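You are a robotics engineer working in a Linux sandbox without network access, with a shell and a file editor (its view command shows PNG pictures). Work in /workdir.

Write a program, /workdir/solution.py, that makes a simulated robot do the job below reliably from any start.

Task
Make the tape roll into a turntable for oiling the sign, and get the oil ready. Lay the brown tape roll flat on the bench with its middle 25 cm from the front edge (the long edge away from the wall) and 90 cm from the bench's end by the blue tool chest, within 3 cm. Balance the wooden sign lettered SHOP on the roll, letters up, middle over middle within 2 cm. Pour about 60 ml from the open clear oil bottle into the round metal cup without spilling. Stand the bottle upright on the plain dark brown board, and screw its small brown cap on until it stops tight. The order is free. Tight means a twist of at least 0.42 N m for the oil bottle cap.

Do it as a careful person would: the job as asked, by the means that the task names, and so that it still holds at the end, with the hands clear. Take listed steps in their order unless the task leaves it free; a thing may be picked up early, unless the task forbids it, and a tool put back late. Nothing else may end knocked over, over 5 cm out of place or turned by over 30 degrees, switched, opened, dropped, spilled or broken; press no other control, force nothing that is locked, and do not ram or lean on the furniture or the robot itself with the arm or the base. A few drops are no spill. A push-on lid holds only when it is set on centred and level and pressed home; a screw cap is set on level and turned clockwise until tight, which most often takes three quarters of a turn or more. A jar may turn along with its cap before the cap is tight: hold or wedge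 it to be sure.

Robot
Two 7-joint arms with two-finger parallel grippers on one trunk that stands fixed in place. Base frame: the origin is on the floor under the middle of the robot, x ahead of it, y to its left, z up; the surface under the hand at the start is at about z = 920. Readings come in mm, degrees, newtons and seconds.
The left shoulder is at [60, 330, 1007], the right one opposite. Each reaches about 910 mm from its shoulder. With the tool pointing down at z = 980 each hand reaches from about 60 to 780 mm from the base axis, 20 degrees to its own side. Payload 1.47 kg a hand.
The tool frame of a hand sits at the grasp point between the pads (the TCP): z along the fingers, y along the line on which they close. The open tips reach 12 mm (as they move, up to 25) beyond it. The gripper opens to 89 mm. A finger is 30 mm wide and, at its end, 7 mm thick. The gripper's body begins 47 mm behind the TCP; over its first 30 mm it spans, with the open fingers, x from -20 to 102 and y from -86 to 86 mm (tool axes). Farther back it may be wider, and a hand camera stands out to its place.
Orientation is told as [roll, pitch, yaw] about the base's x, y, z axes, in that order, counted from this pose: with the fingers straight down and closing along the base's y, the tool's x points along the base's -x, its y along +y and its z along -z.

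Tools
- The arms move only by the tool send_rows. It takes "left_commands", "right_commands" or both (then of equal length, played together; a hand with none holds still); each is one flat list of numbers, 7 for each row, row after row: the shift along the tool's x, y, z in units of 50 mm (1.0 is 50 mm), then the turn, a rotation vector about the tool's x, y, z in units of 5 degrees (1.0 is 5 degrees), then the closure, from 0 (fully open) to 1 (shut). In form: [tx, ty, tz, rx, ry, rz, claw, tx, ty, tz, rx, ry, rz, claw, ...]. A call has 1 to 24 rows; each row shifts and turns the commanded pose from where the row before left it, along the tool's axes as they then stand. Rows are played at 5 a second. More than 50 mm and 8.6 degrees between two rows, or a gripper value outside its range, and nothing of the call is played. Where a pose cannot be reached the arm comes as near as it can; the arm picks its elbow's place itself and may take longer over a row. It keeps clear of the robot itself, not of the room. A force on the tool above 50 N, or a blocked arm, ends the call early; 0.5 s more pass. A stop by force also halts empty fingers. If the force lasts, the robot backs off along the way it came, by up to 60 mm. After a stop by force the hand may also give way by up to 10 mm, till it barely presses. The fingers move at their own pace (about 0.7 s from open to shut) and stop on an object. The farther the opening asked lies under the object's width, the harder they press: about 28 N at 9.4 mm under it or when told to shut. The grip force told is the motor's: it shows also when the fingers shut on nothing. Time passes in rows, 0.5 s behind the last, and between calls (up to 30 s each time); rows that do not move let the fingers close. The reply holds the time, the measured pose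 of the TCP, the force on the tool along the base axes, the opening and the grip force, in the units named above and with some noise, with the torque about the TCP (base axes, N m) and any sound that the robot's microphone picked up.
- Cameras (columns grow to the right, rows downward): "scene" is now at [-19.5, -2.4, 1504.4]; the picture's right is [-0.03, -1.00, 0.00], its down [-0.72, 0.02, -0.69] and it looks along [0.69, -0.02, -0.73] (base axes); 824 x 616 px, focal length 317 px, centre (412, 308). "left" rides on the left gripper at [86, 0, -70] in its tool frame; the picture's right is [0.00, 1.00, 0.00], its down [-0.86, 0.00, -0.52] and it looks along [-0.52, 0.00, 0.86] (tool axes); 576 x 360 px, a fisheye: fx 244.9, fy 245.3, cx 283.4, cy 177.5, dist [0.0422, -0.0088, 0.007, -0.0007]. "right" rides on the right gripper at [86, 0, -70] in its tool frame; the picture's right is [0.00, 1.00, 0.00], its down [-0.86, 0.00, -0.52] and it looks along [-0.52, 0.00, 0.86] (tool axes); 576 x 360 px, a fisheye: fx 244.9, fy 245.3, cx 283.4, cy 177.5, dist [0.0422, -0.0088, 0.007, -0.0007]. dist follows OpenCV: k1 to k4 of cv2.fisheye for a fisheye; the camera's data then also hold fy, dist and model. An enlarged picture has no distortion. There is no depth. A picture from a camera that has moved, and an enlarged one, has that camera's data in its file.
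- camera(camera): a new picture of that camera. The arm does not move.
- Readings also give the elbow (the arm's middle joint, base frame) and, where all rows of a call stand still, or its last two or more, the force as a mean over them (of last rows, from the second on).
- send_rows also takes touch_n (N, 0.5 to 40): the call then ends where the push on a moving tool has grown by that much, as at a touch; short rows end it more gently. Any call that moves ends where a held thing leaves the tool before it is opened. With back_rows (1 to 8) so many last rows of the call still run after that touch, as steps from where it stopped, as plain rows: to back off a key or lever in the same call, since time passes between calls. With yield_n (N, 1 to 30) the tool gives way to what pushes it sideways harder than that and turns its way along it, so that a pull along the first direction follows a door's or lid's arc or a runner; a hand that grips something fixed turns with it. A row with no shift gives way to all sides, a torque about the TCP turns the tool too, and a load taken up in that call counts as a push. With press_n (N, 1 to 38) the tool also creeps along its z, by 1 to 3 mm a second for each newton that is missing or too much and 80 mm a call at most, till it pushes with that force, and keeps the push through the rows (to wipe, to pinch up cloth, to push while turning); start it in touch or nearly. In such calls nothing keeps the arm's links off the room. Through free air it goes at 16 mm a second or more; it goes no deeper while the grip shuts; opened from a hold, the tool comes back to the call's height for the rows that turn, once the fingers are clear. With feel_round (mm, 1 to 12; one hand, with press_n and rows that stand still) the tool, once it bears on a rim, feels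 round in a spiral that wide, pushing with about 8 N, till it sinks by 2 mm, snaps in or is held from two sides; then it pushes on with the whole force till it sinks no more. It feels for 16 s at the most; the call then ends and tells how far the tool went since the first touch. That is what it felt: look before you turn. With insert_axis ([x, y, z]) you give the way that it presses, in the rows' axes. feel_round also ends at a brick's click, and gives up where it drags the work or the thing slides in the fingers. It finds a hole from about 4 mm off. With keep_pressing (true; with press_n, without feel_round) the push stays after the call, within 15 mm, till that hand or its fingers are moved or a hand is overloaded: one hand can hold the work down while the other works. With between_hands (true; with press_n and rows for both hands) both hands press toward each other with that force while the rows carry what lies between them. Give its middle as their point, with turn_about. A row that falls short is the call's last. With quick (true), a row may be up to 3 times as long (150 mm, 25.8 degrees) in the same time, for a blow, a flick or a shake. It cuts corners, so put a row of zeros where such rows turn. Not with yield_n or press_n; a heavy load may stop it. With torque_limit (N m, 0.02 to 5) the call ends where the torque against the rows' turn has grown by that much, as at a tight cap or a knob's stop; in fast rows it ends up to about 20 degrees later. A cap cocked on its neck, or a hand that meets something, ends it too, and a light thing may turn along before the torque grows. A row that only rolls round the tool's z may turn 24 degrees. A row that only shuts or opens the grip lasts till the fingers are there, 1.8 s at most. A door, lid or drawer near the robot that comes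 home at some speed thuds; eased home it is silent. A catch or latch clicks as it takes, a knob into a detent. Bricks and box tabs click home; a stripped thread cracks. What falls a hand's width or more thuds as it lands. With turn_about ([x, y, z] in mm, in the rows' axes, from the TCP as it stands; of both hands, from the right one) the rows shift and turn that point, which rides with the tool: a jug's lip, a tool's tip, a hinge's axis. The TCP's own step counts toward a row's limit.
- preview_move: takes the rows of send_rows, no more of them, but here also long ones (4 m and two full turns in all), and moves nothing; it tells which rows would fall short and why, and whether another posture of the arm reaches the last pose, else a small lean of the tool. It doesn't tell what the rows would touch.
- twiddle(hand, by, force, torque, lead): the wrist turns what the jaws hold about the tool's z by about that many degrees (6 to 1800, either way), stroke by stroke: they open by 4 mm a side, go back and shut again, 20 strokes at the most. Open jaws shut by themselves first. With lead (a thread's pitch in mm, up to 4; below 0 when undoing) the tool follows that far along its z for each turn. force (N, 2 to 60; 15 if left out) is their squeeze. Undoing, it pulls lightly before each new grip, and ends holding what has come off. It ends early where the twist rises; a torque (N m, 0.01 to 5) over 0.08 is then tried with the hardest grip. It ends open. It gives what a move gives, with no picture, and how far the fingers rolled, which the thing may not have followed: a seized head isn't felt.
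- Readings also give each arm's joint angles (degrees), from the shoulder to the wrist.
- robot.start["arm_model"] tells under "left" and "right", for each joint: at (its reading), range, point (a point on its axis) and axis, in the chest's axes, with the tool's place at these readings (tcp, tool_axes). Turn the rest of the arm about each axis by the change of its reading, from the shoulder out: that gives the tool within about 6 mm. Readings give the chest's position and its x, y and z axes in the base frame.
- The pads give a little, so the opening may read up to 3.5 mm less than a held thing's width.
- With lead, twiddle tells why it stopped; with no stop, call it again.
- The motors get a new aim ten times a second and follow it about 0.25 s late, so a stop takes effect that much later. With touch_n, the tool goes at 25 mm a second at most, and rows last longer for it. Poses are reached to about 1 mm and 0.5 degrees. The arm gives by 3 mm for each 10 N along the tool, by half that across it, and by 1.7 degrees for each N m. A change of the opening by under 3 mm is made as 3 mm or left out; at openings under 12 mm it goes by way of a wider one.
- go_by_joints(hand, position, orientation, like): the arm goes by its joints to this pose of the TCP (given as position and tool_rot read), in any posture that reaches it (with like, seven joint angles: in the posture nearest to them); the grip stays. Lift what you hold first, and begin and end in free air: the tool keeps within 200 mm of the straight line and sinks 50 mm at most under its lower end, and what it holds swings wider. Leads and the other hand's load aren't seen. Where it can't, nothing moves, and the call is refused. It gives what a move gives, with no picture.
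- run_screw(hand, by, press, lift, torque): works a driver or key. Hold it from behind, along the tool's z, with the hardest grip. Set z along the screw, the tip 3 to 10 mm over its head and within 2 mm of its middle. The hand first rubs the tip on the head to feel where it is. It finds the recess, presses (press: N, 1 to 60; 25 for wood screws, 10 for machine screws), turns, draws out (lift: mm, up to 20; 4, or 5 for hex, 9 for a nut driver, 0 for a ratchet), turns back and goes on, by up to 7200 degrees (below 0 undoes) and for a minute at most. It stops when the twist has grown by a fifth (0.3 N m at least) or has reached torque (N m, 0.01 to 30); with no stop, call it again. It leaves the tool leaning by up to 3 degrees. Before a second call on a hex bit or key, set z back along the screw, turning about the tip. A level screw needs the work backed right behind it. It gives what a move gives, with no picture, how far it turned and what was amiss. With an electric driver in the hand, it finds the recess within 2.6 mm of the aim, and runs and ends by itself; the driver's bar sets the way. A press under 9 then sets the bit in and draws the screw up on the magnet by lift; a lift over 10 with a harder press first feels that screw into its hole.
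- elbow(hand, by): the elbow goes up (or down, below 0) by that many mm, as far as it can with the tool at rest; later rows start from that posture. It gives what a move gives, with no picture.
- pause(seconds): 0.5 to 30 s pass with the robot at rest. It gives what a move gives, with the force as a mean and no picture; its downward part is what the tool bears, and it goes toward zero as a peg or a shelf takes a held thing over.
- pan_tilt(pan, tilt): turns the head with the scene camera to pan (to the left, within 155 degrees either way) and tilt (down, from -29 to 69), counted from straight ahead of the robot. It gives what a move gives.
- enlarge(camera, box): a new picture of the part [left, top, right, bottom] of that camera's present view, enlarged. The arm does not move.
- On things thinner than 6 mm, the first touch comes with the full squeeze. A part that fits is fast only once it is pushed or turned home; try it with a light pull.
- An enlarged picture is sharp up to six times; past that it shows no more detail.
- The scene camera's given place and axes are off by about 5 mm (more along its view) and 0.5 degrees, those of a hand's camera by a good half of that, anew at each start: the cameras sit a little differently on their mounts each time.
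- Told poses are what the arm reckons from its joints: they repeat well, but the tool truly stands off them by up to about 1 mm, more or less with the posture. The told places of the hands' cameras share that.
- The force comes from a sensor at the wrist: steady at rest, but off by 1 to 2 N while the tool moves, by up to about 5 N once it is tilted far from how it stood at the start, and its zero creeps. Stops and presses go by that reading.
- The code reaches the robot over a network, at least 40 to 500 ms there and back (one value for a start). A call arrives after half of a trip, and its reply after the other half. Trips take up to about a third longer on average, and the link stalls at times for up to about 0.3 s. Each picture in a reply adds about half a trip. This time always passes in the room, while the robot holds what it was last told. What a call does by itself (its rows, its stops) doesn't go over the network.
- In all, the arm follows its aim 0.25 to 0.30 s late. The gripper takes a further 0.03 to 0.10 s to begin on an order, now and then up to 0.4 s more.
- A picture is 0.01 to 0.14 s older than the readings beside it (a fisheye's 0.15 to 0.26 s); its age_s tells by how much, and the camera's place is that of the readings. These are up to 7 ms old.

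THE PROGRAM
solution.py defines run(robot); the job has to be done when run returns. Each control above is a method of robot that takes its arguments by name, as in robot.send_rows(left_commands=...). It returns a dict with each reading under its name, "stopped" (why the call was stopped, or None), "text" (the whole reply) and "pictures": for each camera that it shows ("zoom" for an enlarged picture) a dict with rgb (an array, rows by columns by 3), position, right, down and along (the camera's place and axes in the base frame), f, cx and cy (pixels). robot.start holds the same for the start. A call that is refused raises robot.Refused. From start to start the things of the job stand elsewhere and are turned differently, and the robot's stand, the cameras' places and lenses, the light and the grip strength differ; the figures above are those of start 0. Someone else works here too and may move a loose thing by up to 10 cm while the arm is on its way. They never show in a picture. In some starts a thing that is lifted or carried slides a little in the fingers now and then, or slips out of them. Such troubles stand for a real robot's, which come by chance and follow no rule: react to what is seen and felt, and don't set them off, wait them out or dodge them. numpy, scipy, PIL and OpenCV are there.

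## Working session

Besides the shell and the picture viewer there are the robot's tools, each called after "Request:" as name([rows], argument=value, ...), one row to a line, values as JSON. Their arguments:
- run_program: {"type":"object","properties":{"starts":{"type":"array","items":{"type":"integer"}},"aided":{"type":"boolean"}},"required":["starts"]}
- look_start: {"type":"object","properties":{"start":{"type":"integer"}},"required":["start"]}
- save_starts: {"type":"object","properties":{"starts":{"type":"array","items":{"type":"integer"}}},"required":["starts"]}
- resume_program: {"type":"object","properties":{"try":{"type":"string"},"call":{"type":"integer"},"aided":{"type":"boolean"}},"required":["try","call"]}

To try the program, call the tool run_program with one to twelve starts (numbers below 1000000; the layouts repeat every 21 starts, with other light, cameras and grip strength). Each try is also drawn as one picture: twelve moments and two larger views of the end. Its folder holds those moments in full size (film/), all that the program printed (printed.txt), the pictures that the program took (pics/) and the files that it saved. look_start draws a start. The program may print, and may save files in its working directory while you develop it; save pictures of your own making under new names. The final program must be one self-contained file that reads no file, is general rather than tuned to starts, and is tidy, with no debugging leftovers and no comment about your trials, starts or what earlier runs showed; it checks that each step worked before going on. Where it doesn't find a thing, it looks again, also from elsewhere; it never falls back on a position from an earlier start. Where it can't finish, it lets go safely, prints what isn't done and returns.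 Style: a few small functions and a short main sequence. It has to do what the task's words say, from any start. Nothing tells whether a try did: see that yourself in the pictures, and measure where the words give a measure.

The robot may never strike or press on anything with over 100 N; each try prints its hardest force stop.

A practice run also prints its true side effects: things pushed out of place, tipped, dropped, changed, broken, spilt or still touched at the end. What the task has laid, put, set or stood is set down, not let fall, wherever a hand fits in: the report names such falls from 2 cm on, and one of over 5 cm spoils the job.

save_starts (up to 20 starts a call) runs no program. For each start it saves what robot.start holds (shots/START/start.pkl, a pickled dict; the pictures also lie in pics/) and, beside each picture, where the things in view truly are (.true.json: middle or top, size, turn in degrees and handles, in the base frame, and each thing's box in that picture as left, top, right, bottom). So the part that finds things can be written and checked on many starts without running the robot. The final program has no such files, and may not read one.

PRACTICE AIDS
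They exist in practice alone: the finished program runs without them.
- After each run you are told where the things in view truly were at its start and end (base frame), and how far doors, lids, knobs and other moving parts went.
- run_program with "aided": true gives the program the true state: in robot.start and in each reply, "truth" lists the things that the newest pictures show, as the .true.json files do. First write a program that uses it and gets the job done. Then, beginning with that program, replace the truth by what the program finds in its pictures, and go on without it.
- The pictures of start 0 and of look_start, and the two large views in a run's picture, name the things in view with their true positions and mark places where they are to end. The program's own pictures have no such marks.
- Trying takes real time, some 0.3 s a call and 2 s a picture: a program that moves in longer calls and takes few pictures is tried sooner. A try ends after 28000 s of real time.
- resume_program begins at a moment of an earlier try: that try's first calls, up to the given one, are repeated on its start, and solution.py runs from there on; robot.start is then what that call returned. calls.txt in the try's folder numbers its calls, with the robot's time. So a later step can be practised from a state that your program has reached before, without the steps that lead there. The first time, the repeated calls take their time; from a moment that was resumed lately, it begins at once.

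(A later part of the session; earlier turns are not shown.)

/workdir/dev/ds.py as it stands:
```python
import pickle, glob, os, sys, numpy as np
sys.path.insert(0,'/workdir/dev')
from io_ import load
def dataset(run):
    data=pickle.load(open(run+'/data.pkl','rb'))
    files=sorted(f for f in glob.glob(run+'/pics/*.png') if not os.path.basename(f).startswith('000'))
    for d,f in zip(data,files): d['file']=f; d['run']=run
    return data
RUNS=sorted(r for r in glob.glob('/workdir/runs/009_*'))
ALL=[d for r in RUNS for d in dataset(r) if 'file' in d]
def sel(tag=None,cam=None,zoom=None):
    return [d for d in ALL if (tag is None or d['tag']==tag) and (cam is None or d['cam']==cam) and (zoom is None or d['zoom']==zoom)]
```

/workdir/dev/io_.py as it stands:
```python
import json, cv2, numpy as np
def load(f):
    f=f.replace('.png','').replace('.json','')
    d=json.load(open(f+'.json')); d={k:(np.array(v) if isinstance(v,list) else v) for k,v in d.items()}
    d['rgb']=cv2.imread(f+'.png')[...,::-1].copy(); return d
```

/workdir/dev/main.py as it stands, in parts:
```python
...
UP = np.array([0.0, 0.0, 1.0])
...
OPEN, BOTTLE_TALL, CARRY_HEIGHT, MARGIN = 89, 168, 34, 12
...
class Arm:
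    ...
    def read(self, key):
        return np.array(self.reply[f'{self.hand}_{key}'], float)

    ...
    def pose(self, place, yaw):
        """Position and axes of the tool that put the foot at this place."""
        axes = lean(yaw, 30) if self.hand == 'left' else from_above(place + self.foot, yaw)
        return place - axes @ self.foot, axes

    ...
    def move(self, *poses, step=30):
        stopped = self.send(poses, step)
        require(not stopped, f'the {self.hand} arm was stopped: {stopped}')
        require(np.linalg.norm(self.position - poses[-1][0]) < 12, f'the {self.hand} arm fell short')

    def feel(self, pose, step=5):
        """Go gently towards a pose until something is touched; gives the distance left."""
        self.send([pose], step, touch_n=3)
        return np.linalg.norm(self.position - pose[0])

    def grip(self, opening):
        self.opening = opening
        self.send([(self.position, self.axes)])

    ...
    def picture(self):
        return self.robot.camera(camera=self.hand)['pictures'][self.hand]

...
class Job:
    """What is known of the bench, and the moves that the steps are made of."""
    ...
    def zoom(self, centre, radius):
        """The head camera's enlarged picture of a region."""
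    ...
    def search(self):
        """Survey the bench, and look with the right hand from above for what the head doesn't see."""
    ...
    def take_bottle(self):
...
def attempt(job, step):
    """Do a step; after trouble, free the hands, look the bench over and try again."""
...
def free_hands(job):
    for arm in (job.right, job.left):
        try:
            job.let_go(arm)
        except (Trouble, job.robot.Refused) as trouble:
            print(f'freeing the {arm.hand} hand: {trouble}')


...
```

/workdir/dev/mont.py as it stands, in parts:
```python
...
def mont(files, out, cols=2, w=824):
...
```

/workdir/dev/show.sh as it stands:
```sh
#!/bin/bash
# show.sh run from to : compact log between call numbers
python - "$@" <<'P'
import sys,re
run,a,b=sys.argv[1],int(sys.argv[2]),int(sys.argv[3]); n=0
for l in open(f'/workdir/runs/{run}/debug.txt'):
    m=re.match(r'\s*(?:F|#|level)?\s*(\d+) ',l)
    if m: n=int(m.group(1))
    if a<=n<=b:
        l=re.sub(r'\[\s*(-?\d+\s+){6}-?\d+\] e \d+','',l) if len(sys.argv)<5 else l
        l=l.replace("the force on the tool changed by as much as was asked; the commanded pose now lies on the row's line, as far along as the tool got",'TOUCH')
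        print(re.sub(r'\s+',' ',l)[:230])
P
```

Request:
run_program(starts=[0,2,3,5,9,12,14,16], aided=true)

```text
start 0: the program ran to its end; ended at 451 s after 272 calls; force stops 0; side effects: none; picture: runs/011_start0/film.png
truly, at the start (base frame, mm): tape roll middle [371.0, -196.0, 937.0], turned 95.0 degrees; bench wing top top [820.0, 130.0, 920.0], turned -90.0 degrees; engraved shop sign middle [751.0, -344.0, 929.0], turned -90.0 degrees; finishing oil bottle middle [692.0, -133.0, 1004.0], turned 15.0 degrees; oil cup middle [482.0, 329.0, 950.0], turned 3.0 degrees; walnut blank middle [675.0, 54.0, 929.0], turned 4.0 degrees; oil bottle cap middle [450.0, -60.0, 928.0], turned -90.0 degrees; sanding block middle [685.0, 255.0, 935.0], turned -18.0 degrees
truly, at the end (base frame, mm): tape roll middle [588.0, -143.0, 937.0], turned 93.0 degrees; bench wing top top [820.0, 130.0, 920.0], turned -90.0 degrees; engraved shop sign middle [587.0, -139.0, 964.0], turned -90.0 degrees; finishing oil bottle middle [672.0, 48.0, 1022.0], turned 23.0 degrees; oil cup middle [482.0, 329.0, 950.0], turned 3.0 degrees; walnut blank middle [675.0, 54.0, 929.0], turned 4.0 degrees; rubber stamp middle [650.0, 475.0, 959.0], turned -78.0 degrees; job card middle [660.0, 620.0, 920.0], turned -97.0 degrees; sponge middle [675.0, 365.0, 936.0]
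measure_bench done 
find_things done 
pour_oil done 61 ml
put_cap_on done 
tighten_cap done 
stand_on_board done 
lay_tape: the fingers did not close on the tape
lay_tape done 
balance_sign done 
The job is done.

start 2: the program ran to its end; ended at 470 s after 266 calls; force stops 0; side effects: none; picture: runs/011_start2/film.png
truly, at the start (base frame, mm): tape roll middle [517.0, -258.0, 937.0], turned 96.0 degrees; bench wing top top [770.0, 180.0, 920.0], turned -90.0 degrees; engraved shop sign middle [630.0, -367.0, 929.0], turned -90.0 degrees; finishing oil bottle middle [318.0, 9.0, 1004.0], turned 89.0 degrees; oil cup middle [393.0, 227.0, 950.0], turned -173.0 degrees; walnut blank middle [552.0, 69.0, 929.0], turned 87.0 degrees; oil bottle cap middle [400.0, -10.0, 928.0], turned -90.0 degrees
truly, at the end (base frame, mm): tape roll middle [531.0, -93.0, 937.0], turned 88.0 degrees; bench wing top top [770.0, 180.0, 920.0], turned -90.0 degrees; engraved shop sign middle [530.0, -94.0, 964.0], turned -20.0 degrees; finishing oil bottle middle [550.0, 68.0, 1022.0], turned 128.0 degrees; oil cup middle [393.0, 227.0, 950.0], turned -173.0 degrees; walnut blank middle [552.0, 69.0, 929.0], turned 87.0 degrees; rubber stamp middle [600.0, 525.0, 959.0], turned -78.0 degrees; sponge middle [625.0, 415.0, 936.0]; job card middle [610.0, 670.0, 920.0], turned -97.0 degrees; bench brush middle [735.0, 440.0, 959.0], turned -88.0 degrees; sanding block middle [635.0, 305.0, 935.0], turned -18.0 degrees
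measure_bench done 
find_things done 
pour_oil done 61 ml
put_cap_on done 
tighten_cap done 
stand_on_board done 
lay_tape: the fingers did not close on the tape
lay_tape: the right arm was stopped: stopped in row 2 (right hand): the held thing left the tool; the commanded pose is now the measured one
lay_tape done 
balance_sign done 
The job is done.

start 3: the program ran to its end; ended at 400 s after 243 calls; force stops 0; side effects: none; picture: runs/011_start3/film.png
truly, at the start (base frame, mm): tape roll middle [439.0, -153.0, 937.0], turned 90.0 degrees; bench wing top top [820.0, 130.0, 920.0], turned -90.0 degrees; engraved shop sign middle [735.0, -363.0, 929.0], turned -90.0 degrees; finishing oil bottle middle [455.0, 38.0, 1004.0], turned -30.0 degrees; oil cup middle [527.0, 365.0, 950.0], turned 7.0 degrees; walnut blank middle [670.0, 115.0, 929.0], turned -84.0 degrees; oil bottle cap middle [450.0, -60.0, 928.0], turned -90.0 degrees
truly, at the end (base frame, mm): tape roll middle [585.0, -134.0, 937.0], turned 90.0 degrees; engraved shop sign middle [585.0, -132.0, 964.0], turned -89.0 degrees; finishing oil bottle middle [671.0, 112.0, 1022.0], turned -4.0 degrees; oil cup middle [527.0, 365.0, 950.0], turned 7.0 degrees; walnut blank middle [670.0, 115.0, 929.0], turned -84.0 degrees; rubber stamp middle [650.0, 475.0, 959.0], turned -78.0 degrees; job card middle [660.0, 620.0, 920.0], turned -97.0 degrees; sponge middle [675.0, 365.0, 936.0]
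measure_bench done 
find_things done 
pour_oil done 62 ml
put_cap_on done 
tighten_cap done 
stand_on_board done 
lay_tape done 
balance_sign done 
The job is done.

start 5: the program ran to its end; ended at 367 s after 225 calls; force stops 0; side effects: none; picture: runs/011_start5/film.png
truly, at the start (base frame, mm): tape roll middle [343.0, -356.0, 937.0], turned -6.0 degrees; bench wing top top [720.0, 130.0, 920.0], turned -90.0 degrees; engraved shop sign middle [442.0, -340.0, 929.0], turned -90.0 degrees; finishing oil bottle middle [312.0, 157.0, 1004.0], turned 102.0 degrees; oil cup middle [449.0, 228.0, 950.0], turned 3.0 degrees; walnut blank middle [609.0, -21.0, 929.0], turned -8.0 degrees; oil bottle cap middle [350.0, -60.0, 928.0], turned -90.0 degrees; sanding block middle [585.0, 255.0, 935.0], turned -18.0 degrees; sponge middle [575.0, 365.0, 936.0]
truly, at the end (base frame, mm): tape roll middle [489.0, -135.0, 937.0], turned -7.0 degrees; bench wing top top [720.0, 130.0, 920.0], turned -90.0 degrees; engraved shop sign middle [492.0, -133.0, 964.0], turned -60.0 degrees; finishing oil bottle middle [613.0, -18.0, 1022.0], turned 133.0 degrees; oil cup middle [449.0, 228.0, 950.0], turned 3.0 degrees; walnut blank middle [609.0, -21.0, 929.0], turned -8.0 degrees; rubber stamp middle [550.0, 475.0, 959.0], turned -78.0 degrees; job card middle [560.0, 620.0, 920.0], turned -97.0 degrees; sponge middle [575.0, 365.0, 936.0]; bench brush middle [685.0, 390.0, 959.0], turned -88.0 degrees; sanding block middle [585.0, 255.0, 935.0], turned -18.0 degrees; ink pad middle [735.0, 615.0, 928.0], turned -90.0 degrees
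measure_bench done 
find_things done 
pour_oil done 59 ml
put_cap_on done 
tighten_cap done 
stand_on_board done 
lay_tape done 
balance_sign done 
The job is done.

start 9: the program ran to its end; ended at 458 s after 276 calls; force stops 0; side effects: spilled 182 ml or g; oil dish was pushed out of place; something was spilt; picture: runs/011_start9/film.png
truly, at the start (base frame, mm): tape roll middle [401.0, -223.0, 937.0], turned -179.0 degrees; bench wing top top [820.0, 130.0, 920.0], turned -90.0 degrees; engraved shop sign middle [734.0, -154.0, 929.0], turned -90.0 degrees; finishing oil bottle middle [550.0, 252.0, 1004.0], turned 145.0 degrees; oil cup middle [409.0, 332.0, 950.0], turned -8.0 degrees; walnut blank middle [721.0, 70.0, 929.0], turned 13.0 degrees; oil bottle cap middle [450.0, -60.0, 928.0], turned -90.0 degrees
truly, at the end (base frame, mm): tape roll middle [583.0, -138.0, 937.0], turned -177.0 degrees; bench wing top top [820.0, 130.0, 920.0], turned -90.0 degrees; engraved shop sign middle [584.0, -136.0, 964.0], turned -90.0 degrees; finishing oil bottle middle [724.0, 68.0, 1022.0], turned 161.0 degrees; oil cup middle [-651.0, 263.0, 30.0], turned -13.0 degrees; walnut blank middle [721.0, 70.0, 929.0], turned 13.0 degrees; rubber stamp middle [650.0, 475.0, 959.0], turned -78.0 degrees; job card middle [660.0, 620.0, 920.0], turned -97.0 degrees; sponge middle [675.0, 365.0, 936.0]
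measure_bench done 
find_things done 
pour_oil done 63 ml
put_cap_on: the bottle slid in the fingers
put_cap_on done 
tighten_cap done 
stand_on_board done 
lay_tape done 
balance_sign done 
The job is done.

start 12: the program ran to its end; ended at 486 s after 262 calls; force stops 0; side effects: none; picture: runs/011_start12/film.png
truly, at the start (base frame, mm): tape roll middle [421.0, -229.0, 937.0], turned -176.0 degrees; bench wing top top [770.0, 130.0, 920.0], turned -90.0 degrees; engraved shop sign middle [686.0, -299.0, 929.0], turned -90.0 degrees; finishing oil bottle middle [358.0, 49.0, 1004.0], turned 115.0 degrees; oil cup middle [536.0, 3.0, 950.0], turned 173.0 degrees; walnut blank middle [677.0, -54.0, 929.0], turned 88.0 degrees; oil bottle cap middle [400.0, -60.0, 928.0], turned -90.0 degrees; sanding block middle [635.0, 255.0, 935.0], turned -18.0 degrees
truly, at the end (base frame, mm): tape roll middle [535.0, -143.0, 937.0], turned -176.0 degrees; bench wing top top [770.0, 130.0, 920.0], turned -90.0 degrees; engraved shop sign middle [534.0, -141.0, 964.0], turned -40.0 degrees; finishing oil bottle middle [678.0, -53.0, 1022.0], turned 171.0 degrees; oil cup middle [536.0, 3.0, 950.0], turned 173.0 degrees; walnut blank middle [677.0, -54.0, 929.0], turned 88.0 degrees; rubber stamp middle [600.0, 475.0, 959.0], turned -78.0 degrees; job card middle [610.0, 620.0, 920.0], turned -97.0 degrees; sponge middle [625.0, 365.0, 936.0]; bench brush middle [735.0, 390.0, 959.0], turned -88.0 degrees
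measure_bench done 
find_things done 
pour_oil done 57 ml
put_cap_on done 
tighten_cap done 
stand_on_board: the bottle is not wholly on the board
stand_on_board done 
lay_tape done 
balance_sign done 
The job is done.

start 14: the program ran to its end; ended at 393 s after 233 calls; force stops 0; side effects: none; picture: runs/011_start14/film.png
truly, at the start (base frame, mm): tape roll middle [468.0, -228.0, 937.0], turned 174.0 degrees; bench wing top top [820.0, 130.0, 920.0], turned -90.0 degrees; engraved shop sign middle [657.0, -399.0, 929.0], turned -90.0 degrees; finishing oil bottle middle [369.0, 167.0, 1004.0], turned 100.0 degrees; oil cup middle [534.0, 220.0, 950.0], turned -53.0 degrees; walnut blank middle [690.0, 29.0, 929.0], turned -119.0 degrees; oil bottle cap middle [450.0, -60.0, 928.0], turned -90.0 degrees; sanding block middle [685.0, 255.0, 935.0], turned -18.0 degrees
truly, at the end (base frame, mm): tape roll middle [590.0, -132.0, 937.0], turned 174.0 degrees; bench wing top top [820.0, 130.0, 920.0], turned -90.0 degrees; engraved shop sign middle [593.0, -126.0, 964.0], turned -60.0 degrees; finishing oil bottle middle [691.0, 36.0, 1022.0], turned 145.0 degrees; oil cup middle [534.0, 220.0, 950.0], turned -53.0 degrees; walnut blank middle [690.0, 29.0, 929.0], turned -119.0 degrees; rubber stamp middle [650.0, 475.0, 959.0], turned -78.0 degrees; job card middle [660.0, 620.0, 920.0], turned -97.0 degrees; sponge middle [675.0, 365.0, 936.0]
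measure_bench done 
find_things done 
pour_oil done 58 ml
put_cap_on done 
tighten_cap done 
stand_on_board done 
lay_tape done 
balance_sign done 
The job is done.

start 16: the program ran to its end; ended at 607 s after 277 calls; force stops 0; side effects: none; picture: runs/011_start16/film.png
truly, at the start (base frame, mm): tape roll middle [370.0, -124.0, 937.0], turned -93.0 degrees; bench wing top top [720.0, 180.0, 920.0], turned -90.0 degrees; engraved shop sign middle [637.0, -71.0, 929.0], turned -90.0 degrees; finishing oil bottle middle [527.0, 44.0, 1004.0], turned -167.0 degrees; oil cup middle [324.0, 76.0, 950.0], turned 94.0 degrees; walnut blank middle [597.0, 164.0, 929.0], turned -171.0 degrees; oil bottle cap middle [350.0, -10.0, 928.0], turned -90.0 degrees
truly, at the end (base frame, mm): tape roll middle [482.0, -90.0, 937.0], turned -93.0 degrees; bench wing top top [720.0, 180.0, 920.0], turned -90.0 degrees; engraved shop sign middle [482.0, -90.0, 964.0], turned -90.0 degrees; finishing oil bottle middle [598.0, 162.0, 1022.0], turned -174.0 degrees; oil cup middle [324.0, 76.0, 950.0], turned 94.0 degrees; walnut blank middle [597.0, 164.0, 929.0], turned -171.0 degrees; rubber stamp middle [550.0, 525.0, 959.0], turned -78.0 degrees; sponge middle [575.0, 415.0, 936.0]; job card middle [560.0, 670.0, 920.0], turned -97.0 degrees; bench brush middle [685.0, 440.0, 959.0], turned -88.0 degrees; sanding block middle [585.0, 305.0, 935.0], turned -18.0 degrees; oil bottle cap middle [598.0, 162.0, 1102.0], turned -126.0 degrees; ink pad middle [735.0, 665.0, 928.0], turned -90.0 degrees
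measure_bench done 
find_things done 
pour_oil done 62 ml
put_cap_on: the right arm was stopped: stopped in row 21 (right hand): the arm was blocked (forearm on something outside); the commanded pose is now the measured one
freeing the right hand: the right arm fell short
put_cap_on done 
tighten_cap done 
stand_on_board done 
lay_tape done 
balance_sign: the fingers came down on something at the sign
balance_sign done 
The job is done.
```

```bash
cd /workdir && grep -n "oil cup" runs/011_start9/debug.txt | head -5; grep "^#" runs/011_start9/debug.txt; grep "^#" runs/011_start16/debug.txt | cut -c1-80
```

```text
47:      T oil cup [402.0, 336.0, 950.0] -9.0 0
51:      T oil cup [367.0, 360.0, 950.0] -13.0 0
55:      T oil cup [343.0, 376.0, 950.0] -16.0 1
143:      T oil cup [-251.0, 312.0, 449.0] -63.0 72
146:      T oil cup [-337.0, 300.0, 376.0] -131.0 118
# 8 measure_bench done 
# 21 find_things done 
# 108 pour_oil done 63 ml
# 116 put_cap_on: the bottle slid in the fingers
# 198 put_cap_on done 
# 203 tighten_cap done 
# 227 stand_on_board done 
# 249 lay_tape done 
# 272 balance_sign done 
# 276 The job is done.
# 8 measure_bench done 
# 18 find_things done 
# 100 pour_oil done 62 ml
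# 129 put_cap_on: the right arm was stopped: stopped in row 21 (right hand): the
# 130 freeing the right hand: the right arm fell short
# 195 put_cap_on done 
# 200 tighten_cap done 
# 220 stand_on_board done 
# 240 lay_tape done 
# 247 balance_sign: the fingers came down on something at the sign
# 273 balance_sign done 
# 277 The job is done.
```

View /workdir/runs/011_start9/film.png

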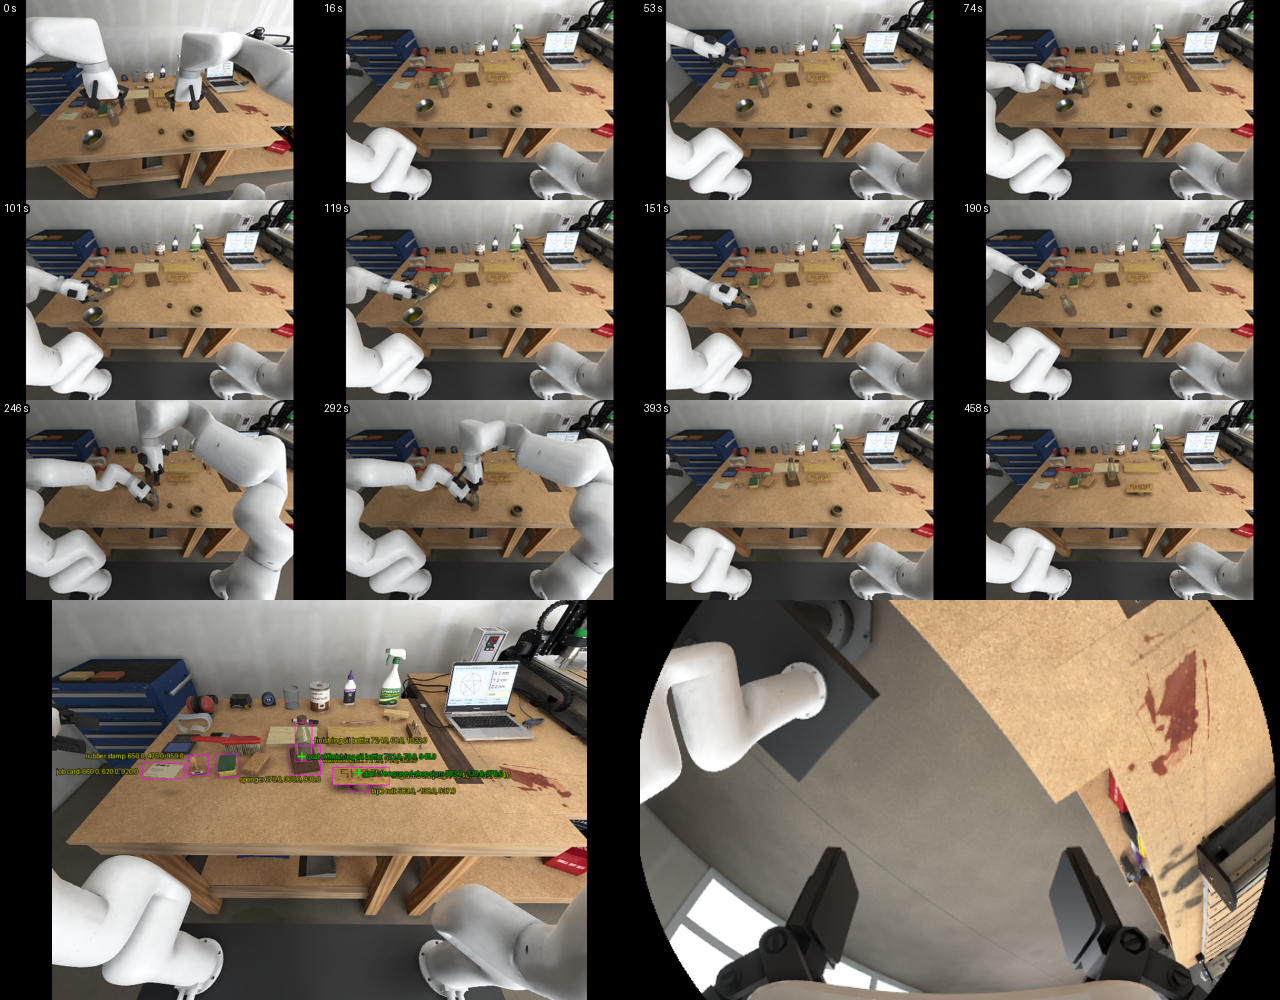

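```bash
cd /workdir && dev/show.sh 011_start9 29 44; echo ...; dev/show.sh 011_start9 104 118; echo; dev/show.sh 011_start16 116 131 j
```

```text
 29 send l 74.5 [550.6 262.3 998.0] [0.7 -60.3 -84.8] [0.4 1.3 0.9] 88.8 
 F 30 bottle head [551.1 254.9 920. ] -4.5 0.30 err [1.1 2.9] 4.6s 
 T finishing oil bottle [552.0, 252.0, 1004.0] 146.0 0 
 31 send l 81.0 [550.8 262.5 998.1] [0.6 -60.3 -84.7] [0.8 1.3 0.8] 60.4 
 F 32 cup head [411.2 336.9 920. ] -4.5 0.53 err [2.2 4.9] 0.4s 
 33 send l 83.1 [551.2 262.2 1032.9] [-0.1 -59.8 -84.2] [-0.1 1.7 3.5] 59.6 
 F 34 refine [-43.1 -20.9 0. ] 0.17 
 T finishing oil bottle [514.0, 272.0, 1004.0] 136.0 1 
 35 send l 85.5 [512.8 284.4 1032.6] [0.9 -60.1 -84.8] [2.1 0.5 3.7] 59.6 
 F 36 refine [-40.5 -22.6 -0. ] 0.18 
 T finishing oil bottle [475.0, 295.0, 1041.0] 136.0 2 
 T oil cup [402.0, 336.0, 950.0] -9.0 0 
 37 send l 88.0 [474.1 307.4 1069.3] [-1.2 -59.8 -82.8] [1.0 0.9 -1.1] 59.6 
 F 38 refine [-39.6 -25.9 0. ] 0.17 
 T finishing oil bottle [437.0, 318.0, 1042.0] 136.0 1 
 T oil cup [367.0, 360.0, 950.0] -13.0 0 
 39 send l 90.3 [436.1 329.9 1070.2] [0.2 -60.0 -84.1] [1.1 1.2 -1.1] 59.6 
 F 40 refine [-36. -29.2 -0. ] 0.17 
 T finishing oil bottle [411.0, 333.0, 1042.0] 136.0 1 
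 T oil cup [343.0, 376.0, 950.0] -16.0 1 
 41 send l 92.2 [410.4 344.8 1070.7] [0.3 -60.0 -84.2] [0.9 1.1 -1.3] 59.6 
 F 42 refine [-36.6 -27. -0. ] 0.16 
 T finishing oil bottle [513.0, 314.0, 1029.0] 94.0 53 
 43 send l 96.2 [494.2 328.8 1048.5] [57.3 -23.2 -159.2] [0.4 1.3 -1.2] 59.6 
 F 44 cup head [345.3 381.2 920. ] -4.5 0.33 err [1.3 5.2] 0.3s 
...
 level 104 33.88 
 T finishing oil bottle [461.0, 336.0, 1015.0] 74.0 74 
 105 send l 127.8 [439.7 355.4 1027.5] [60.4 -0.4 -173.5] [0.5 1.4 -0.5] 59.6 
 level 107 34.39 
 T finishing oil bottle [345.0, 377.0, 1052.0] 136.0 1 
 T oil cup [-251.0, 312.0, 449.0] -63.0 72 
 108 send l 133.3 [344.4 388.3 1080.4] [0.3 -60.0 -84.3] [0.7 1.4 -0.3] 59.6 ['heard: thud'] 
# 108 pour_oil done 63 ml 
 T oil cup [-337.0, 300.0, 376.0] -131.0 118 
 T oil cup [-502.0, 276.0, 95.0] -155.0 150 
 F 110 cup head NONE [345.3 381.3 920. ] 0.4s 
 F 110 cup head NONE [540. -50. 920.] 0.5s 
 F 110 board head [724.2 72. 920. ] 13.5 0.57 err [3.2 2. ] 1.0s 
 F 110 tape head [ 400.3 -221.6 920. ] -4.5 0.48 err [-0.7 1.4] 0.3s 
 F 110 sign head [ 735.7 -152.8 920. ] 270.0 0.51 err [1.7 1.2] 1.7s 
 F 110 cap head [450.1 -58.4 920. ] -4.5 0.55 err [0.1 1.6] 0.2s 
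 T finishing oil bottle [345.0, 377.0, 1042.0] 136.0 1 
 T oil cup [-651.0, 263.0, 30.0] -13.0 0 
 111 send l 138.8 [344.5 388.5 1070.5] [-0.6 -59.8 -83.5] [0.5 1.2 -0.5] 59.6 ['heard: thud'] 
 F 112 refine [-28. -33.3 -0. ] 0.18 
 T finishing oil bottle [359.0, 328.0, 1042.0] 131.0 1 
 113 send l 141.5 [358.6 339.9 1070.2] [0.3 -60.2 -88.7] [0.3 1.4 -0.6] 59.6 
 F 114 refine [-32.8 -26.5 0. ] 0.18 
 T finishing oil bottle [371.0, 279.0, 1042.0] 127.0 2 
 115 send l 144.1 [371.9 291.1 1070.7] [-0.7 -59.9 -92.6] [0.6 1.1 -0.6] 59.6 
 F 116 refine [-31.2 -26.1 -0. ] 0.19 
# 116 put_cap_on: the bottle slid in the fingers 
 117 send r 145.7 [299.8 -560.0 1229.9] [0.1 -0.1 -130.0] [-0.6 0.6 -0.1] 88.8 
 T finishing oil bottle [391.0, 300.0, 1042.0] 127.0 1 

 116 send r 207.0 [299.8 -560.1 1230.1] [-0.1 0.1 -130.0] [0.3 0.2 0.3] 54.9 [-42 -19 -1 92 0 107 -93] e 1301 
 117 go_b r 212.0 [457.1 60.8 1175.2] [0.2 0.1 134.4] [0.5 0.2 0.5] 54.9 [ 45 27 -1 46 0 108 90] e 1244 
 118 send r 213.8 [457.6 58.8 1147.8] [-0.4 0.0 134.4] [0.6 0.3 0.1] 54.9 [45 21 -1 60 0 99 90] e 1262 
 F 119 bottle hand [457.1 60.6 920. ] -4.5 0.29 err [-0.9 1.6] 0.7s 
 120 send r 217.0 [457.7 59.1 1175.3] [0.1 0.0 134.4] [0.6 0.3 0.0] 54.9 [ 45 26 -1 47 0 107 90] e 1246 
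 121 go_b r 221.8 [457.1 60.1 1174.8] [0.0 0.1 -45.7] [0.3 0.3 0.3] 54.9 [ 41 26 6 47 -3 107 -89] e 1247 
 122 send r 223.4 [458.0 59.4 1147.7] [-0.1 0.1 -45.3] [0.4 0.4 0.3] 54.9 [ 43 22 2 59 -1 100 -90] e 1260 
 F 123 bottle hand [458.3 57.9 920. ] -4.5 0.36 err [ 0.3 -1.1] 0.6s 
 124 send r 225.9 [458.0 59.5 1148.1] [0.0 0.1 -45.3] [0.7 0.4 0.3] 54.9 [ 43 22 2 59 -1 100 -90] e 1260 
 125 send r 227.7 [457.6 60.2 1174.6] [-0.2 -0.1 -45.3] [0.2 0.3 -0.2] 54.9 [ 43 26 2 46 -1 107 -90] e 1246 
 126 go_b r 229.7 [348.8 -10.4 1174.6] [-0.1 -0.1 -50.0] [0.4 0.1 0.6] 54.9 [ 44 -5 4 89 0 97 -82] e 1303 
 127 send r 232.0 [348.2 -9.2 1011.3] [0.1 0.2 -50.0] [0.2 0.3 -0.2] 54.9 [ 50 -9 -2 119 0 70 -82] e 1305 
 F 128 cap hand [350.6 -12.9 920. ] -4.5 0.52 err [ 0.6 -2.9] 0.2s 
 129 send r 238.1 [349.3 -10.3 1007.1] [-0.7 -0.3 99.3] [0.5 0.3 0.1] 54.9 [ 166 -92 -50 113 -75 126 -176] e 1031 ['the right forearm leant on something, up to 85 N', 'stopped in row 21 (right hand): the arm was blocked (forearm o
# 129 put_cap_on: the right arm was stopped: stopped in row 21 (right hand): the arm was blocked (forearm on something outside); the commanded pose is now the measured one 
 130 send r 240.2 [347.1 -11.9 1106.5] [0.0 -0.1 98.8] [0.3 0.5 0.2] 54.9 [ 176 -81 -42 96 -71 136 -175] e 1089 ['right hand out of reach, approached as far as the arm can: row 5 (row 5: joint 1, 7 at its end (1 is at the shoulder
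# 130 freeing the right hand: the right arm fell short 
```

```bash
cd /workdir && for r in 0 2; do n=$(grep "did not close" runs/011_start$r/debug.txt | awk '{print $2}'); dev/show.sh 011_start$r $((n-4)) $n; done; n=$(grep "wholly" runs/011_start12/debug.txt | awk '{print $2}'); dev/show.sh 011_start12 $((n-3)) $n; grep -h "^goal" runs/011*/debug.txt; cd dev; python - <<'E'
from ds import *; from mont import mont
fs=[d['file'] for d in sel('held0','left')][:4]+[d['file'] for d in sel('held1','left')][:4]+[d['file'] for d in sel('board under left','left')][:4]
mont(fs,'/tmp/m.png',4,320)
E
```

```text
 F 208 tape hand [ 370.4 -192.6 920. ] -4.5 0.47 err [-0.6 3.4] 0.2s 
 T tape roll [380.0, -272.0, 937.0] 93.0 0 
 209 send r 344.6 [370.4 -195.4 977.5] [0.4 -0.1 -130.4] [-0.2 0.5 -0.3] 88.7 
 210 send r 346.5 [370.6 -195.5 948.5] [0.1 0.3 -129.9] [-0.3 0.7 0.0] 88.7 
 F 211 refine [ 19.8 -19.4 -0. ] 0.06 
 212 send r 348.2 [370.3 -195.6 948.8] [-0.2 0.1 -129.9] [-0.1 0.9 0.0] 0.0 
# 212 lay_tape: the fingers did not close on the tape 
 F 187 tape hand [ 517.9 -259.4 920. ] -4.5 0.49 err [ 0.9 -1.4] 0.2s 
 T tape roll [541.0, -205.0, 937.0] 91.0 0 
 188 send r 319.5 [517.7 -259.8 977.8] [0.2 0.0 -140.2] [0.6 -0.2 -0.2] 88.8 
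 189 send r 321.5 [516.1 -259.7 948.0] [0.3 0.0 -140.2] [0.8 -0.2 0.3] 88.8 
 F 190 refine [18.7 39.4 0. ] 0.12 
 191 send r 323.5 [515.9 -259.8 948.0] [0.0 -0.3 -140.2] [0.3 0.2 0.3] 0.0 
# 191 lay_tape: the fingers did not close on the tape 
 177 go_b l 288.3 [420.7 519.5 1229.9] [0.1 -59.7 -70.2] [-1.7 0.3 -0.9] 88.8 
 F 178 capped bottle head [703.6 -61.7 938. ] -4.5 0.40 err [0.6 1.3] 8.0s 
 F 179 capped bottle head [703.7 -61.7 938. ] -4.5 0.41 err [0.7 1.3] 7.9s 
 F 180 board head [677.1 -53.7 920. ] 88.5 0.34 err [0.1 0.3] 1.0s 
# 180 stand_on_board: the bottle is not wholly on the board 
goal [ 588. -142.  920.] 338.0 [ 3. -2.]
goal [ 535.8 -142.4  920. ] 286.2506554542724 [ 0.8 -2.4]
goal [ 590.9 -131.8  920. ] 339.6327296344406 [5.9 8.2]
goal [482.2 -90.4 920. ] 232.4087214430756 [-2.8 -0.4]
goal [532.1 -95.7 920. ] 281.79949874686713 [-2.9 -5.7]
goal [ 583.7 -135.7  920. ] 333.356182599191 [-1.3  4.3]
goal [ 488.5 -134.8  920. ] 237.1486084635913 [3.5 5.2]
goal [ 581.8 -137.6  920. ] 331.4403997229408 [-3.2  2.4]
```

View /tmp/m.png

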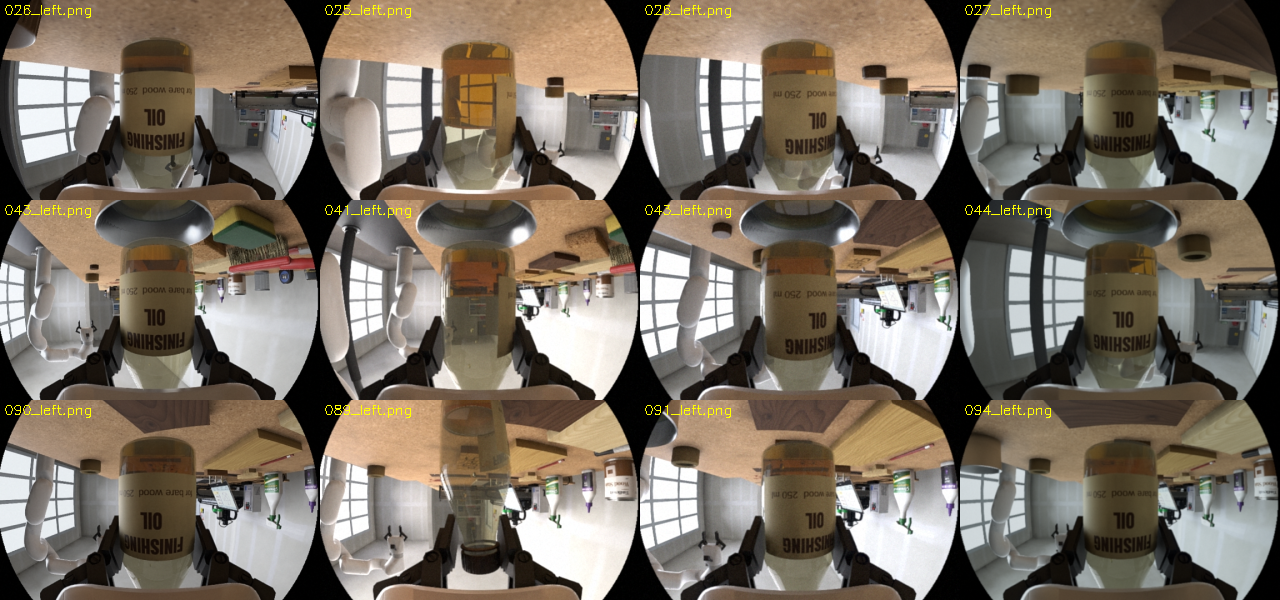

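```bash
cd /workdir && cat > dev/exp_slide.py <<'E'

def run(robot):
    import pickle
    job = Job(robot)
    robot.pan_tilt(pan=0, tilt=48)
    job.wide = robot.camera(camera='scene')['pictures']['scene']
    attempt(job, measure_bench); attempt(job, find_things)
    arm, data = job.left, []
    for i in range(3):
        try:
            job.take_bottle(); break
        except Trouble as t:
            free_hands(job); job.search()
    place, yaw = arm.place, arm.yaw
    def shot(tag, sunk):
        data.append(dict(tag=tag, sunk=sunk, place=arm.place, yaw=arm.yaw, pos=arm.position, axes=arm.axes, force=arm.read('ft_force'), gap=arm.read('finger_gap'),
                         left=arm.picture(), head=job.zoom(arm.place + 100 * UP, 140), truth=[t for t in robot.pause(seconds=0.5)['truth'] if 'bottle' in t['name']]))
    shot('ref', 0)
    cup = job.things['cup'].place
    for sunk in (0, 10, 20, 32):
        if sunk:
            arm.grip(OPEN); arm.move(arm.pose(place + sunk * UP, yaw)); arm.grip(0)
        arm.move(arm.pose(place + 34 * UP, yaw)); shot('up', sunk)
        arm.move(arm.pose(place + (40 + sunk) * UP, yaw + 12)); shot('turned', sunk)
        arm.move(arm.pose(place + (40 + sunk) * UP, yaw))
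        arm.feel(arm.pose(place + (sunk - 5) * UP, yaw))
    arm.grip(OPEN)
    pickle.dump(data, open('data.pkl', 'wb'))
E
cat dev/main.py dev/exp_slide.py > solution.py
```

```text
(no output)
```

Request:
run_program(starts=[1,4,6,7,10,13], aided=true)

```text
start 1: the program ran to its end; ended at 116 s after 84 calls; force stops 0; side effects: none; picture: runs/012_start1/film.png
truly, at the start (base frame, mm): tape roll middle [380.0, -229.0, 937.0], turned 2.0 degrees; bench wing top top [770.0, 180.0, 920.0], turned -90.0 degrees; engraved shop sign middle [596.0, -304.0, 929.0], turned -90.0 degrees; finishing oil bottle middle [412.0, -115.0, 1004.0], turned 153.0 degrees; oil cup middle [470.0, 414.0, 950.0], turned 22.0 degrees; walnut blank middle [599.0, 80.0, 929.0], turned -68.0 degrees; oil bottle cap middle [400.0, -10.0, 928.0], turned -90.0 degrees; sanding block middle [635.0, 305.0, 935.0], turned -18.0 degrees
truly, at the end (base frame, mm): tape roll middle [380.0, -229.0, 937.0], turned 2.0 degrees; engraved shop sign middle [596.0, -304.0, 929.0], turned -90.0 degrees; finishing oil bottle middle [413.0, -119.0, 1004.0], turned 154.0 degrees; oil cup middle [470.0, 414.0, 950.0], turned 22.0 degrees; walnut blank middle [599.0, 80.0, 929.0], turned -68.0 degrees; oil bottle cap middle [400.0, -10.0, 928.0], turned -90.0 degrees; oak sign board middle [840.0, -130.0, 929.0], turned -90.0 degrees; spare collet middle [760.0, -380.0, 929.0], turned -90.0 degrees
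measure_bench done 
find_things done

start 4: the program ran to its end; ended at 150 s after 84 calls; force stops 0; side effects: none; picture: runs/012_start4/film.png
truly, at the start (base frame, mm): tape roll middle [363.0, -207.0, 937.0], turned -95.0 degrees; bench wing top top [720.0, 130.0, 920.0], turned -90.0 degrees; engraved shop sign middle [579.0, -316.0, 929.0], turned -90.0 degrees; finishing oil bottle middle [301.0, 66.0, 1004.0], turned -18.0 degrees; oil cup middle [430.0, 237.0, 950.0], turned -132.0 degrees; walnut blank middle [593.0, -8.0, 929.0], turned -175.0 degrees; oil bottle cap middle [350.0, -60.0, 928.0], turned -90.0 degrees
truly, at the end (base frame, mm): tape roll middle [363.0, -207.0, 937.0], turned -95.0 degrees; bench wing top top [720.0, 130.0, 920.0], turned -90.0 degrees; engraved shop sign middle [579.0, -316.0, 929.0], turned -90.0 degrees; finishing oil bottle middle [297.0, 64.0, 1004.0], turned -17.0 degrees; oil cup middle [430.0, 237.0, 950.0], turned -132.0 degrees; walnut blank middle [593.0, -8.0, 929.0], turned -175.0 degrees; oil bottle cap middle [350.0, -60.0, 928.0], turned -90.0 degrees; sanding block middle [585.0, 255.0, 935.0], turned -18.0 degrees; sponge middle [575.0, 365.0, 936.0]
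measure_bench done 
find_things done

start 6: the program ran to its end; ended at 130 s after 84 calls; force stops 0; side effects: none; picture: runs/012_start6/film.png
truly, at the start (base frame, mm): tape roll middle [489.0, -270.0, 937.0], turned 6.0 degrees; bench wing top top [770.0, 130.0, 920.0], turned -90.0 degrees; engraved shop sign middle [714.0, -183.0, 929.0], turned -90.0 degrees; finishing oil bottle middle [437.0, 31.0, 1004.0], turned -77.0 degrees; oil cup middle [476.0, 374.0, 950.0], turned -110.0 degrees; walnut blank middle [612.0, 70.0, 929.0], turned 141.0 degrees; oil bottle cap middle [400.0, -60.0, 928.0], turned -90.0 degrees
truly, at the end (base frame, mm): tape roll middle [489.0, -270.0, 937.0], turned 6.0 degrees; bench wing top top [770.0, 130.0, 920.0], turned -90.0 degrees; engraved shop sign middle [714.0, -183.0, 929.0], turned -90.0 degrees; finishing oil bottle middle [438.0, 29.0, 1004.0], turned -77.0 degrees; oil cup middle [476.0, 374.0, 950.0], turned -110.0 degrees; walnut blank middle [612.0, 70.0, 929.0], turned 141.0 degrees; oil bottle cap middle [400.0, -60.0, 928.0], turned -90.0 degrees; sanding block middle [635.0, 255.0, 935.0], turned -18.0 degrees; sponge middle [625.0, 365.0, 936.0]; maple plaque middle [840.0, 130.0, 929.0], turned -90.0 degrees; bench brush middle [735.0, 390.0, 959.0], turned -88.0 degrees
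measure_bench done 
find_things done

start 7: the program ran to its end; ended at 117 s after 84 calls; force stops 0; side effects: none; picture: runs/012_start7/film.png
truly, at the start (base frame, mm): tape roll middle [482.0, -234.0, 937.0], turned 96.0 degrees; bench wing top top [720.0, 180.0, 920.0], turned -90.0 degrees; engraved shop sign middle [663.0, -159.0, 929.0], turned -90.0 degrees; finishing oil bottle middle [425.0, 121.0, 1004.0], turned 164.0 degrees; oil cup middle [376.0, 400.0, 950.0], turned 37.0 degrees; walnut blank middle [575.0, 92.0, 929.0], turned -177.0 degrees; oil bottle cap middle [350.0, -10.0, 928.0], turned -90.0 degrees
truly, at the end (base frame, mm): tape roll middle [482.0, -234.0, 937.0], turned 96.0 degrees; bench wing top top [720.0, 180.0, 920.0], turned -90.0 degrees; engraved shop sign middle [663.0, -159.0, 929.0], turned -90.0 degrees; finishing oil bottle middle [433.0, 109.0, 1004.0], turned 172.0 degrees; oil cup middle [376.0, 400.0, 950.0], turned 37.0 degrees; walnut blank middle [575.0, 92.0, 929.0], turned -177.0 degrees; oil bottle cap middle [350.0, -10.0, 928.0], turned -90.0 degrees; sanding block middle [585.0, 305.0, 935.0], turned -18.0 degrees; sponge middle [575.0, 415.0, 936.0]; maple plaque middle [790.0, 180.0, 929.0], turned -90.0 degrees; bench brush middle [685.0, 440.0, 959.0], turned -88.0 degrees; rubber stamp middle [550.0, 525.0, 959.0], turned -78.0 degrees
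measure_bench done 
find_things done

start 10: the program ran to its end; ended at 125 s after 84 calls; force stops 0; side effects: none; picture: runs/012_start10/film.png
truly, at the start (base frame, mm): tape roll middle [403.0, -346.0, 937.0], turned 87.0 degrees; bench wing top top [770.0, 80.0, 920.0], turned -90.0 degrees; engraved shop sign middle [696.0, -497.0, 929.0], turned -90.0 degrees; finishing oil bottle middle [401.0, -19.0, 1004.0], turned 40.0 degrees; oil cup middle [467.0, 250.0, 950.0], turned -115.0 degrees; walnut blank middle [649.0, 12.0, 929.0], turned 138.0 degrees; oil bottle cap middle [400.0, -110.0, 928.0], turned -90.0 degrees
truly, at the end (base frame, mm): tape roll middle [403.0, -346.0, 937.0], turned 87.0 degrees; bench wing top top [770.0, 80.0, 920.0], turned -90.0 degrees; engraved shop sign middle [696.0, -497.0, 929.0], turned -90.0 degrees; finishing oil bottle middle [400.0, -17.0, 1004.0], turned 40.0 degrees; oil cup middle [467.0, 250.0, 950.0], turned -115.0 degrees; walnut blank middle [649.0, 12.0, 929.0], turned 138.0 degrees; oil bottle cap middle [400.0, -110.0, 928.0], turned -90.0 degrees; sanding block middle [635.0, 205.0, 935.0], turned -18.0 degrees; sponge middle [625.0, 315.0, 936.0]
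measure_bench done 
find_things done

start 13: the program crashed; ended at 114 s after 55 calls; force stops 0; side effects: oil bottle is still touched; picture: runs/012_start13/film.png
truly, at the start (base frame, mm): tape roll middle [506.0, -307.0, 937.0], turned 95.0 degrees; bench wing top top [820.0, 130.0, 920.0], turned -90.0 degrees; engraved shop sign middle [692.0, -372.0, 929.0], turned -90.0 degrees; finishing oil bottle middle [573.0, -19.0, 1004.0], turned -164.0 degrees; oil cup middle [480.0, 390.0, 950.0], turned -129.0 degrees; walnut blank middle [753.0, -25.0, 929.0], turned 88.0 degrees; oil bottle cap middle [450.0, -60.0, 928.0], turned -90.0 degrees
truly, at the end (base frame, mm): tape roll middle [506.0, -307.0, 937.0], turned 95.0 degrees; engraved shop sign middle [692.0, -372.0, 929.0], turned -90.0 degrees; finishing oil bottle middle [575.0, -21.0, 1005.0], turned -164.0 degrees; oil cup middle [480.0, 390.0, 950.0], turned -129.0 degrees; walnut blank middle [753.0, -25.0, 929.0], turned 88.0 degrees; oil bottle cap middle [450.0, -60.0, 928.0], turned -90.0 degrees; sanding block middle [685.0, 255.0, 935.0], turned -18.0 degrees; maple plaque middle [890.0, 130.0, 929.0], turned -90.0 degrees; oak sign board middle [890.0, -180.0, 929.0], turned -90.0 degrees; sponge middle [675.0, 365.0, 936.0]; bench brush middle [785.0, 390.0, 959.0], turned -88.0 degrees
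measure_bench done 
find_things done 
Traceback (most recent call last):
  File "solution.py", line 940, in run
    arm.move(arm.pose(place + (40 + sunk) * UP, yaw + 12)); shot('turned', sunk)
    ~~~~~~~~^^^^^^^^^^^^^^^^^^^^^^^^^^^^^^^^^^^^^^^^^^^^^^
  File "solution.py", line 391, in move
    require(not stopped, f'the {self.hand} arm was stopped: {stopped}')
    ~~~~~~~^^^^^^^^^^^^^^^^^^^^^^^^^^^^^^^^^^^^^^^^^^^^^^^^^^^^^^^^^^^^
  File "solution.py", line 31, in require
    raise Trouble(complaint)
<run_path>.Trouble: the left arm was stopped: stopped in row 2 (left hand): the held thing left the tool; the commanded pose is now the measured one
```

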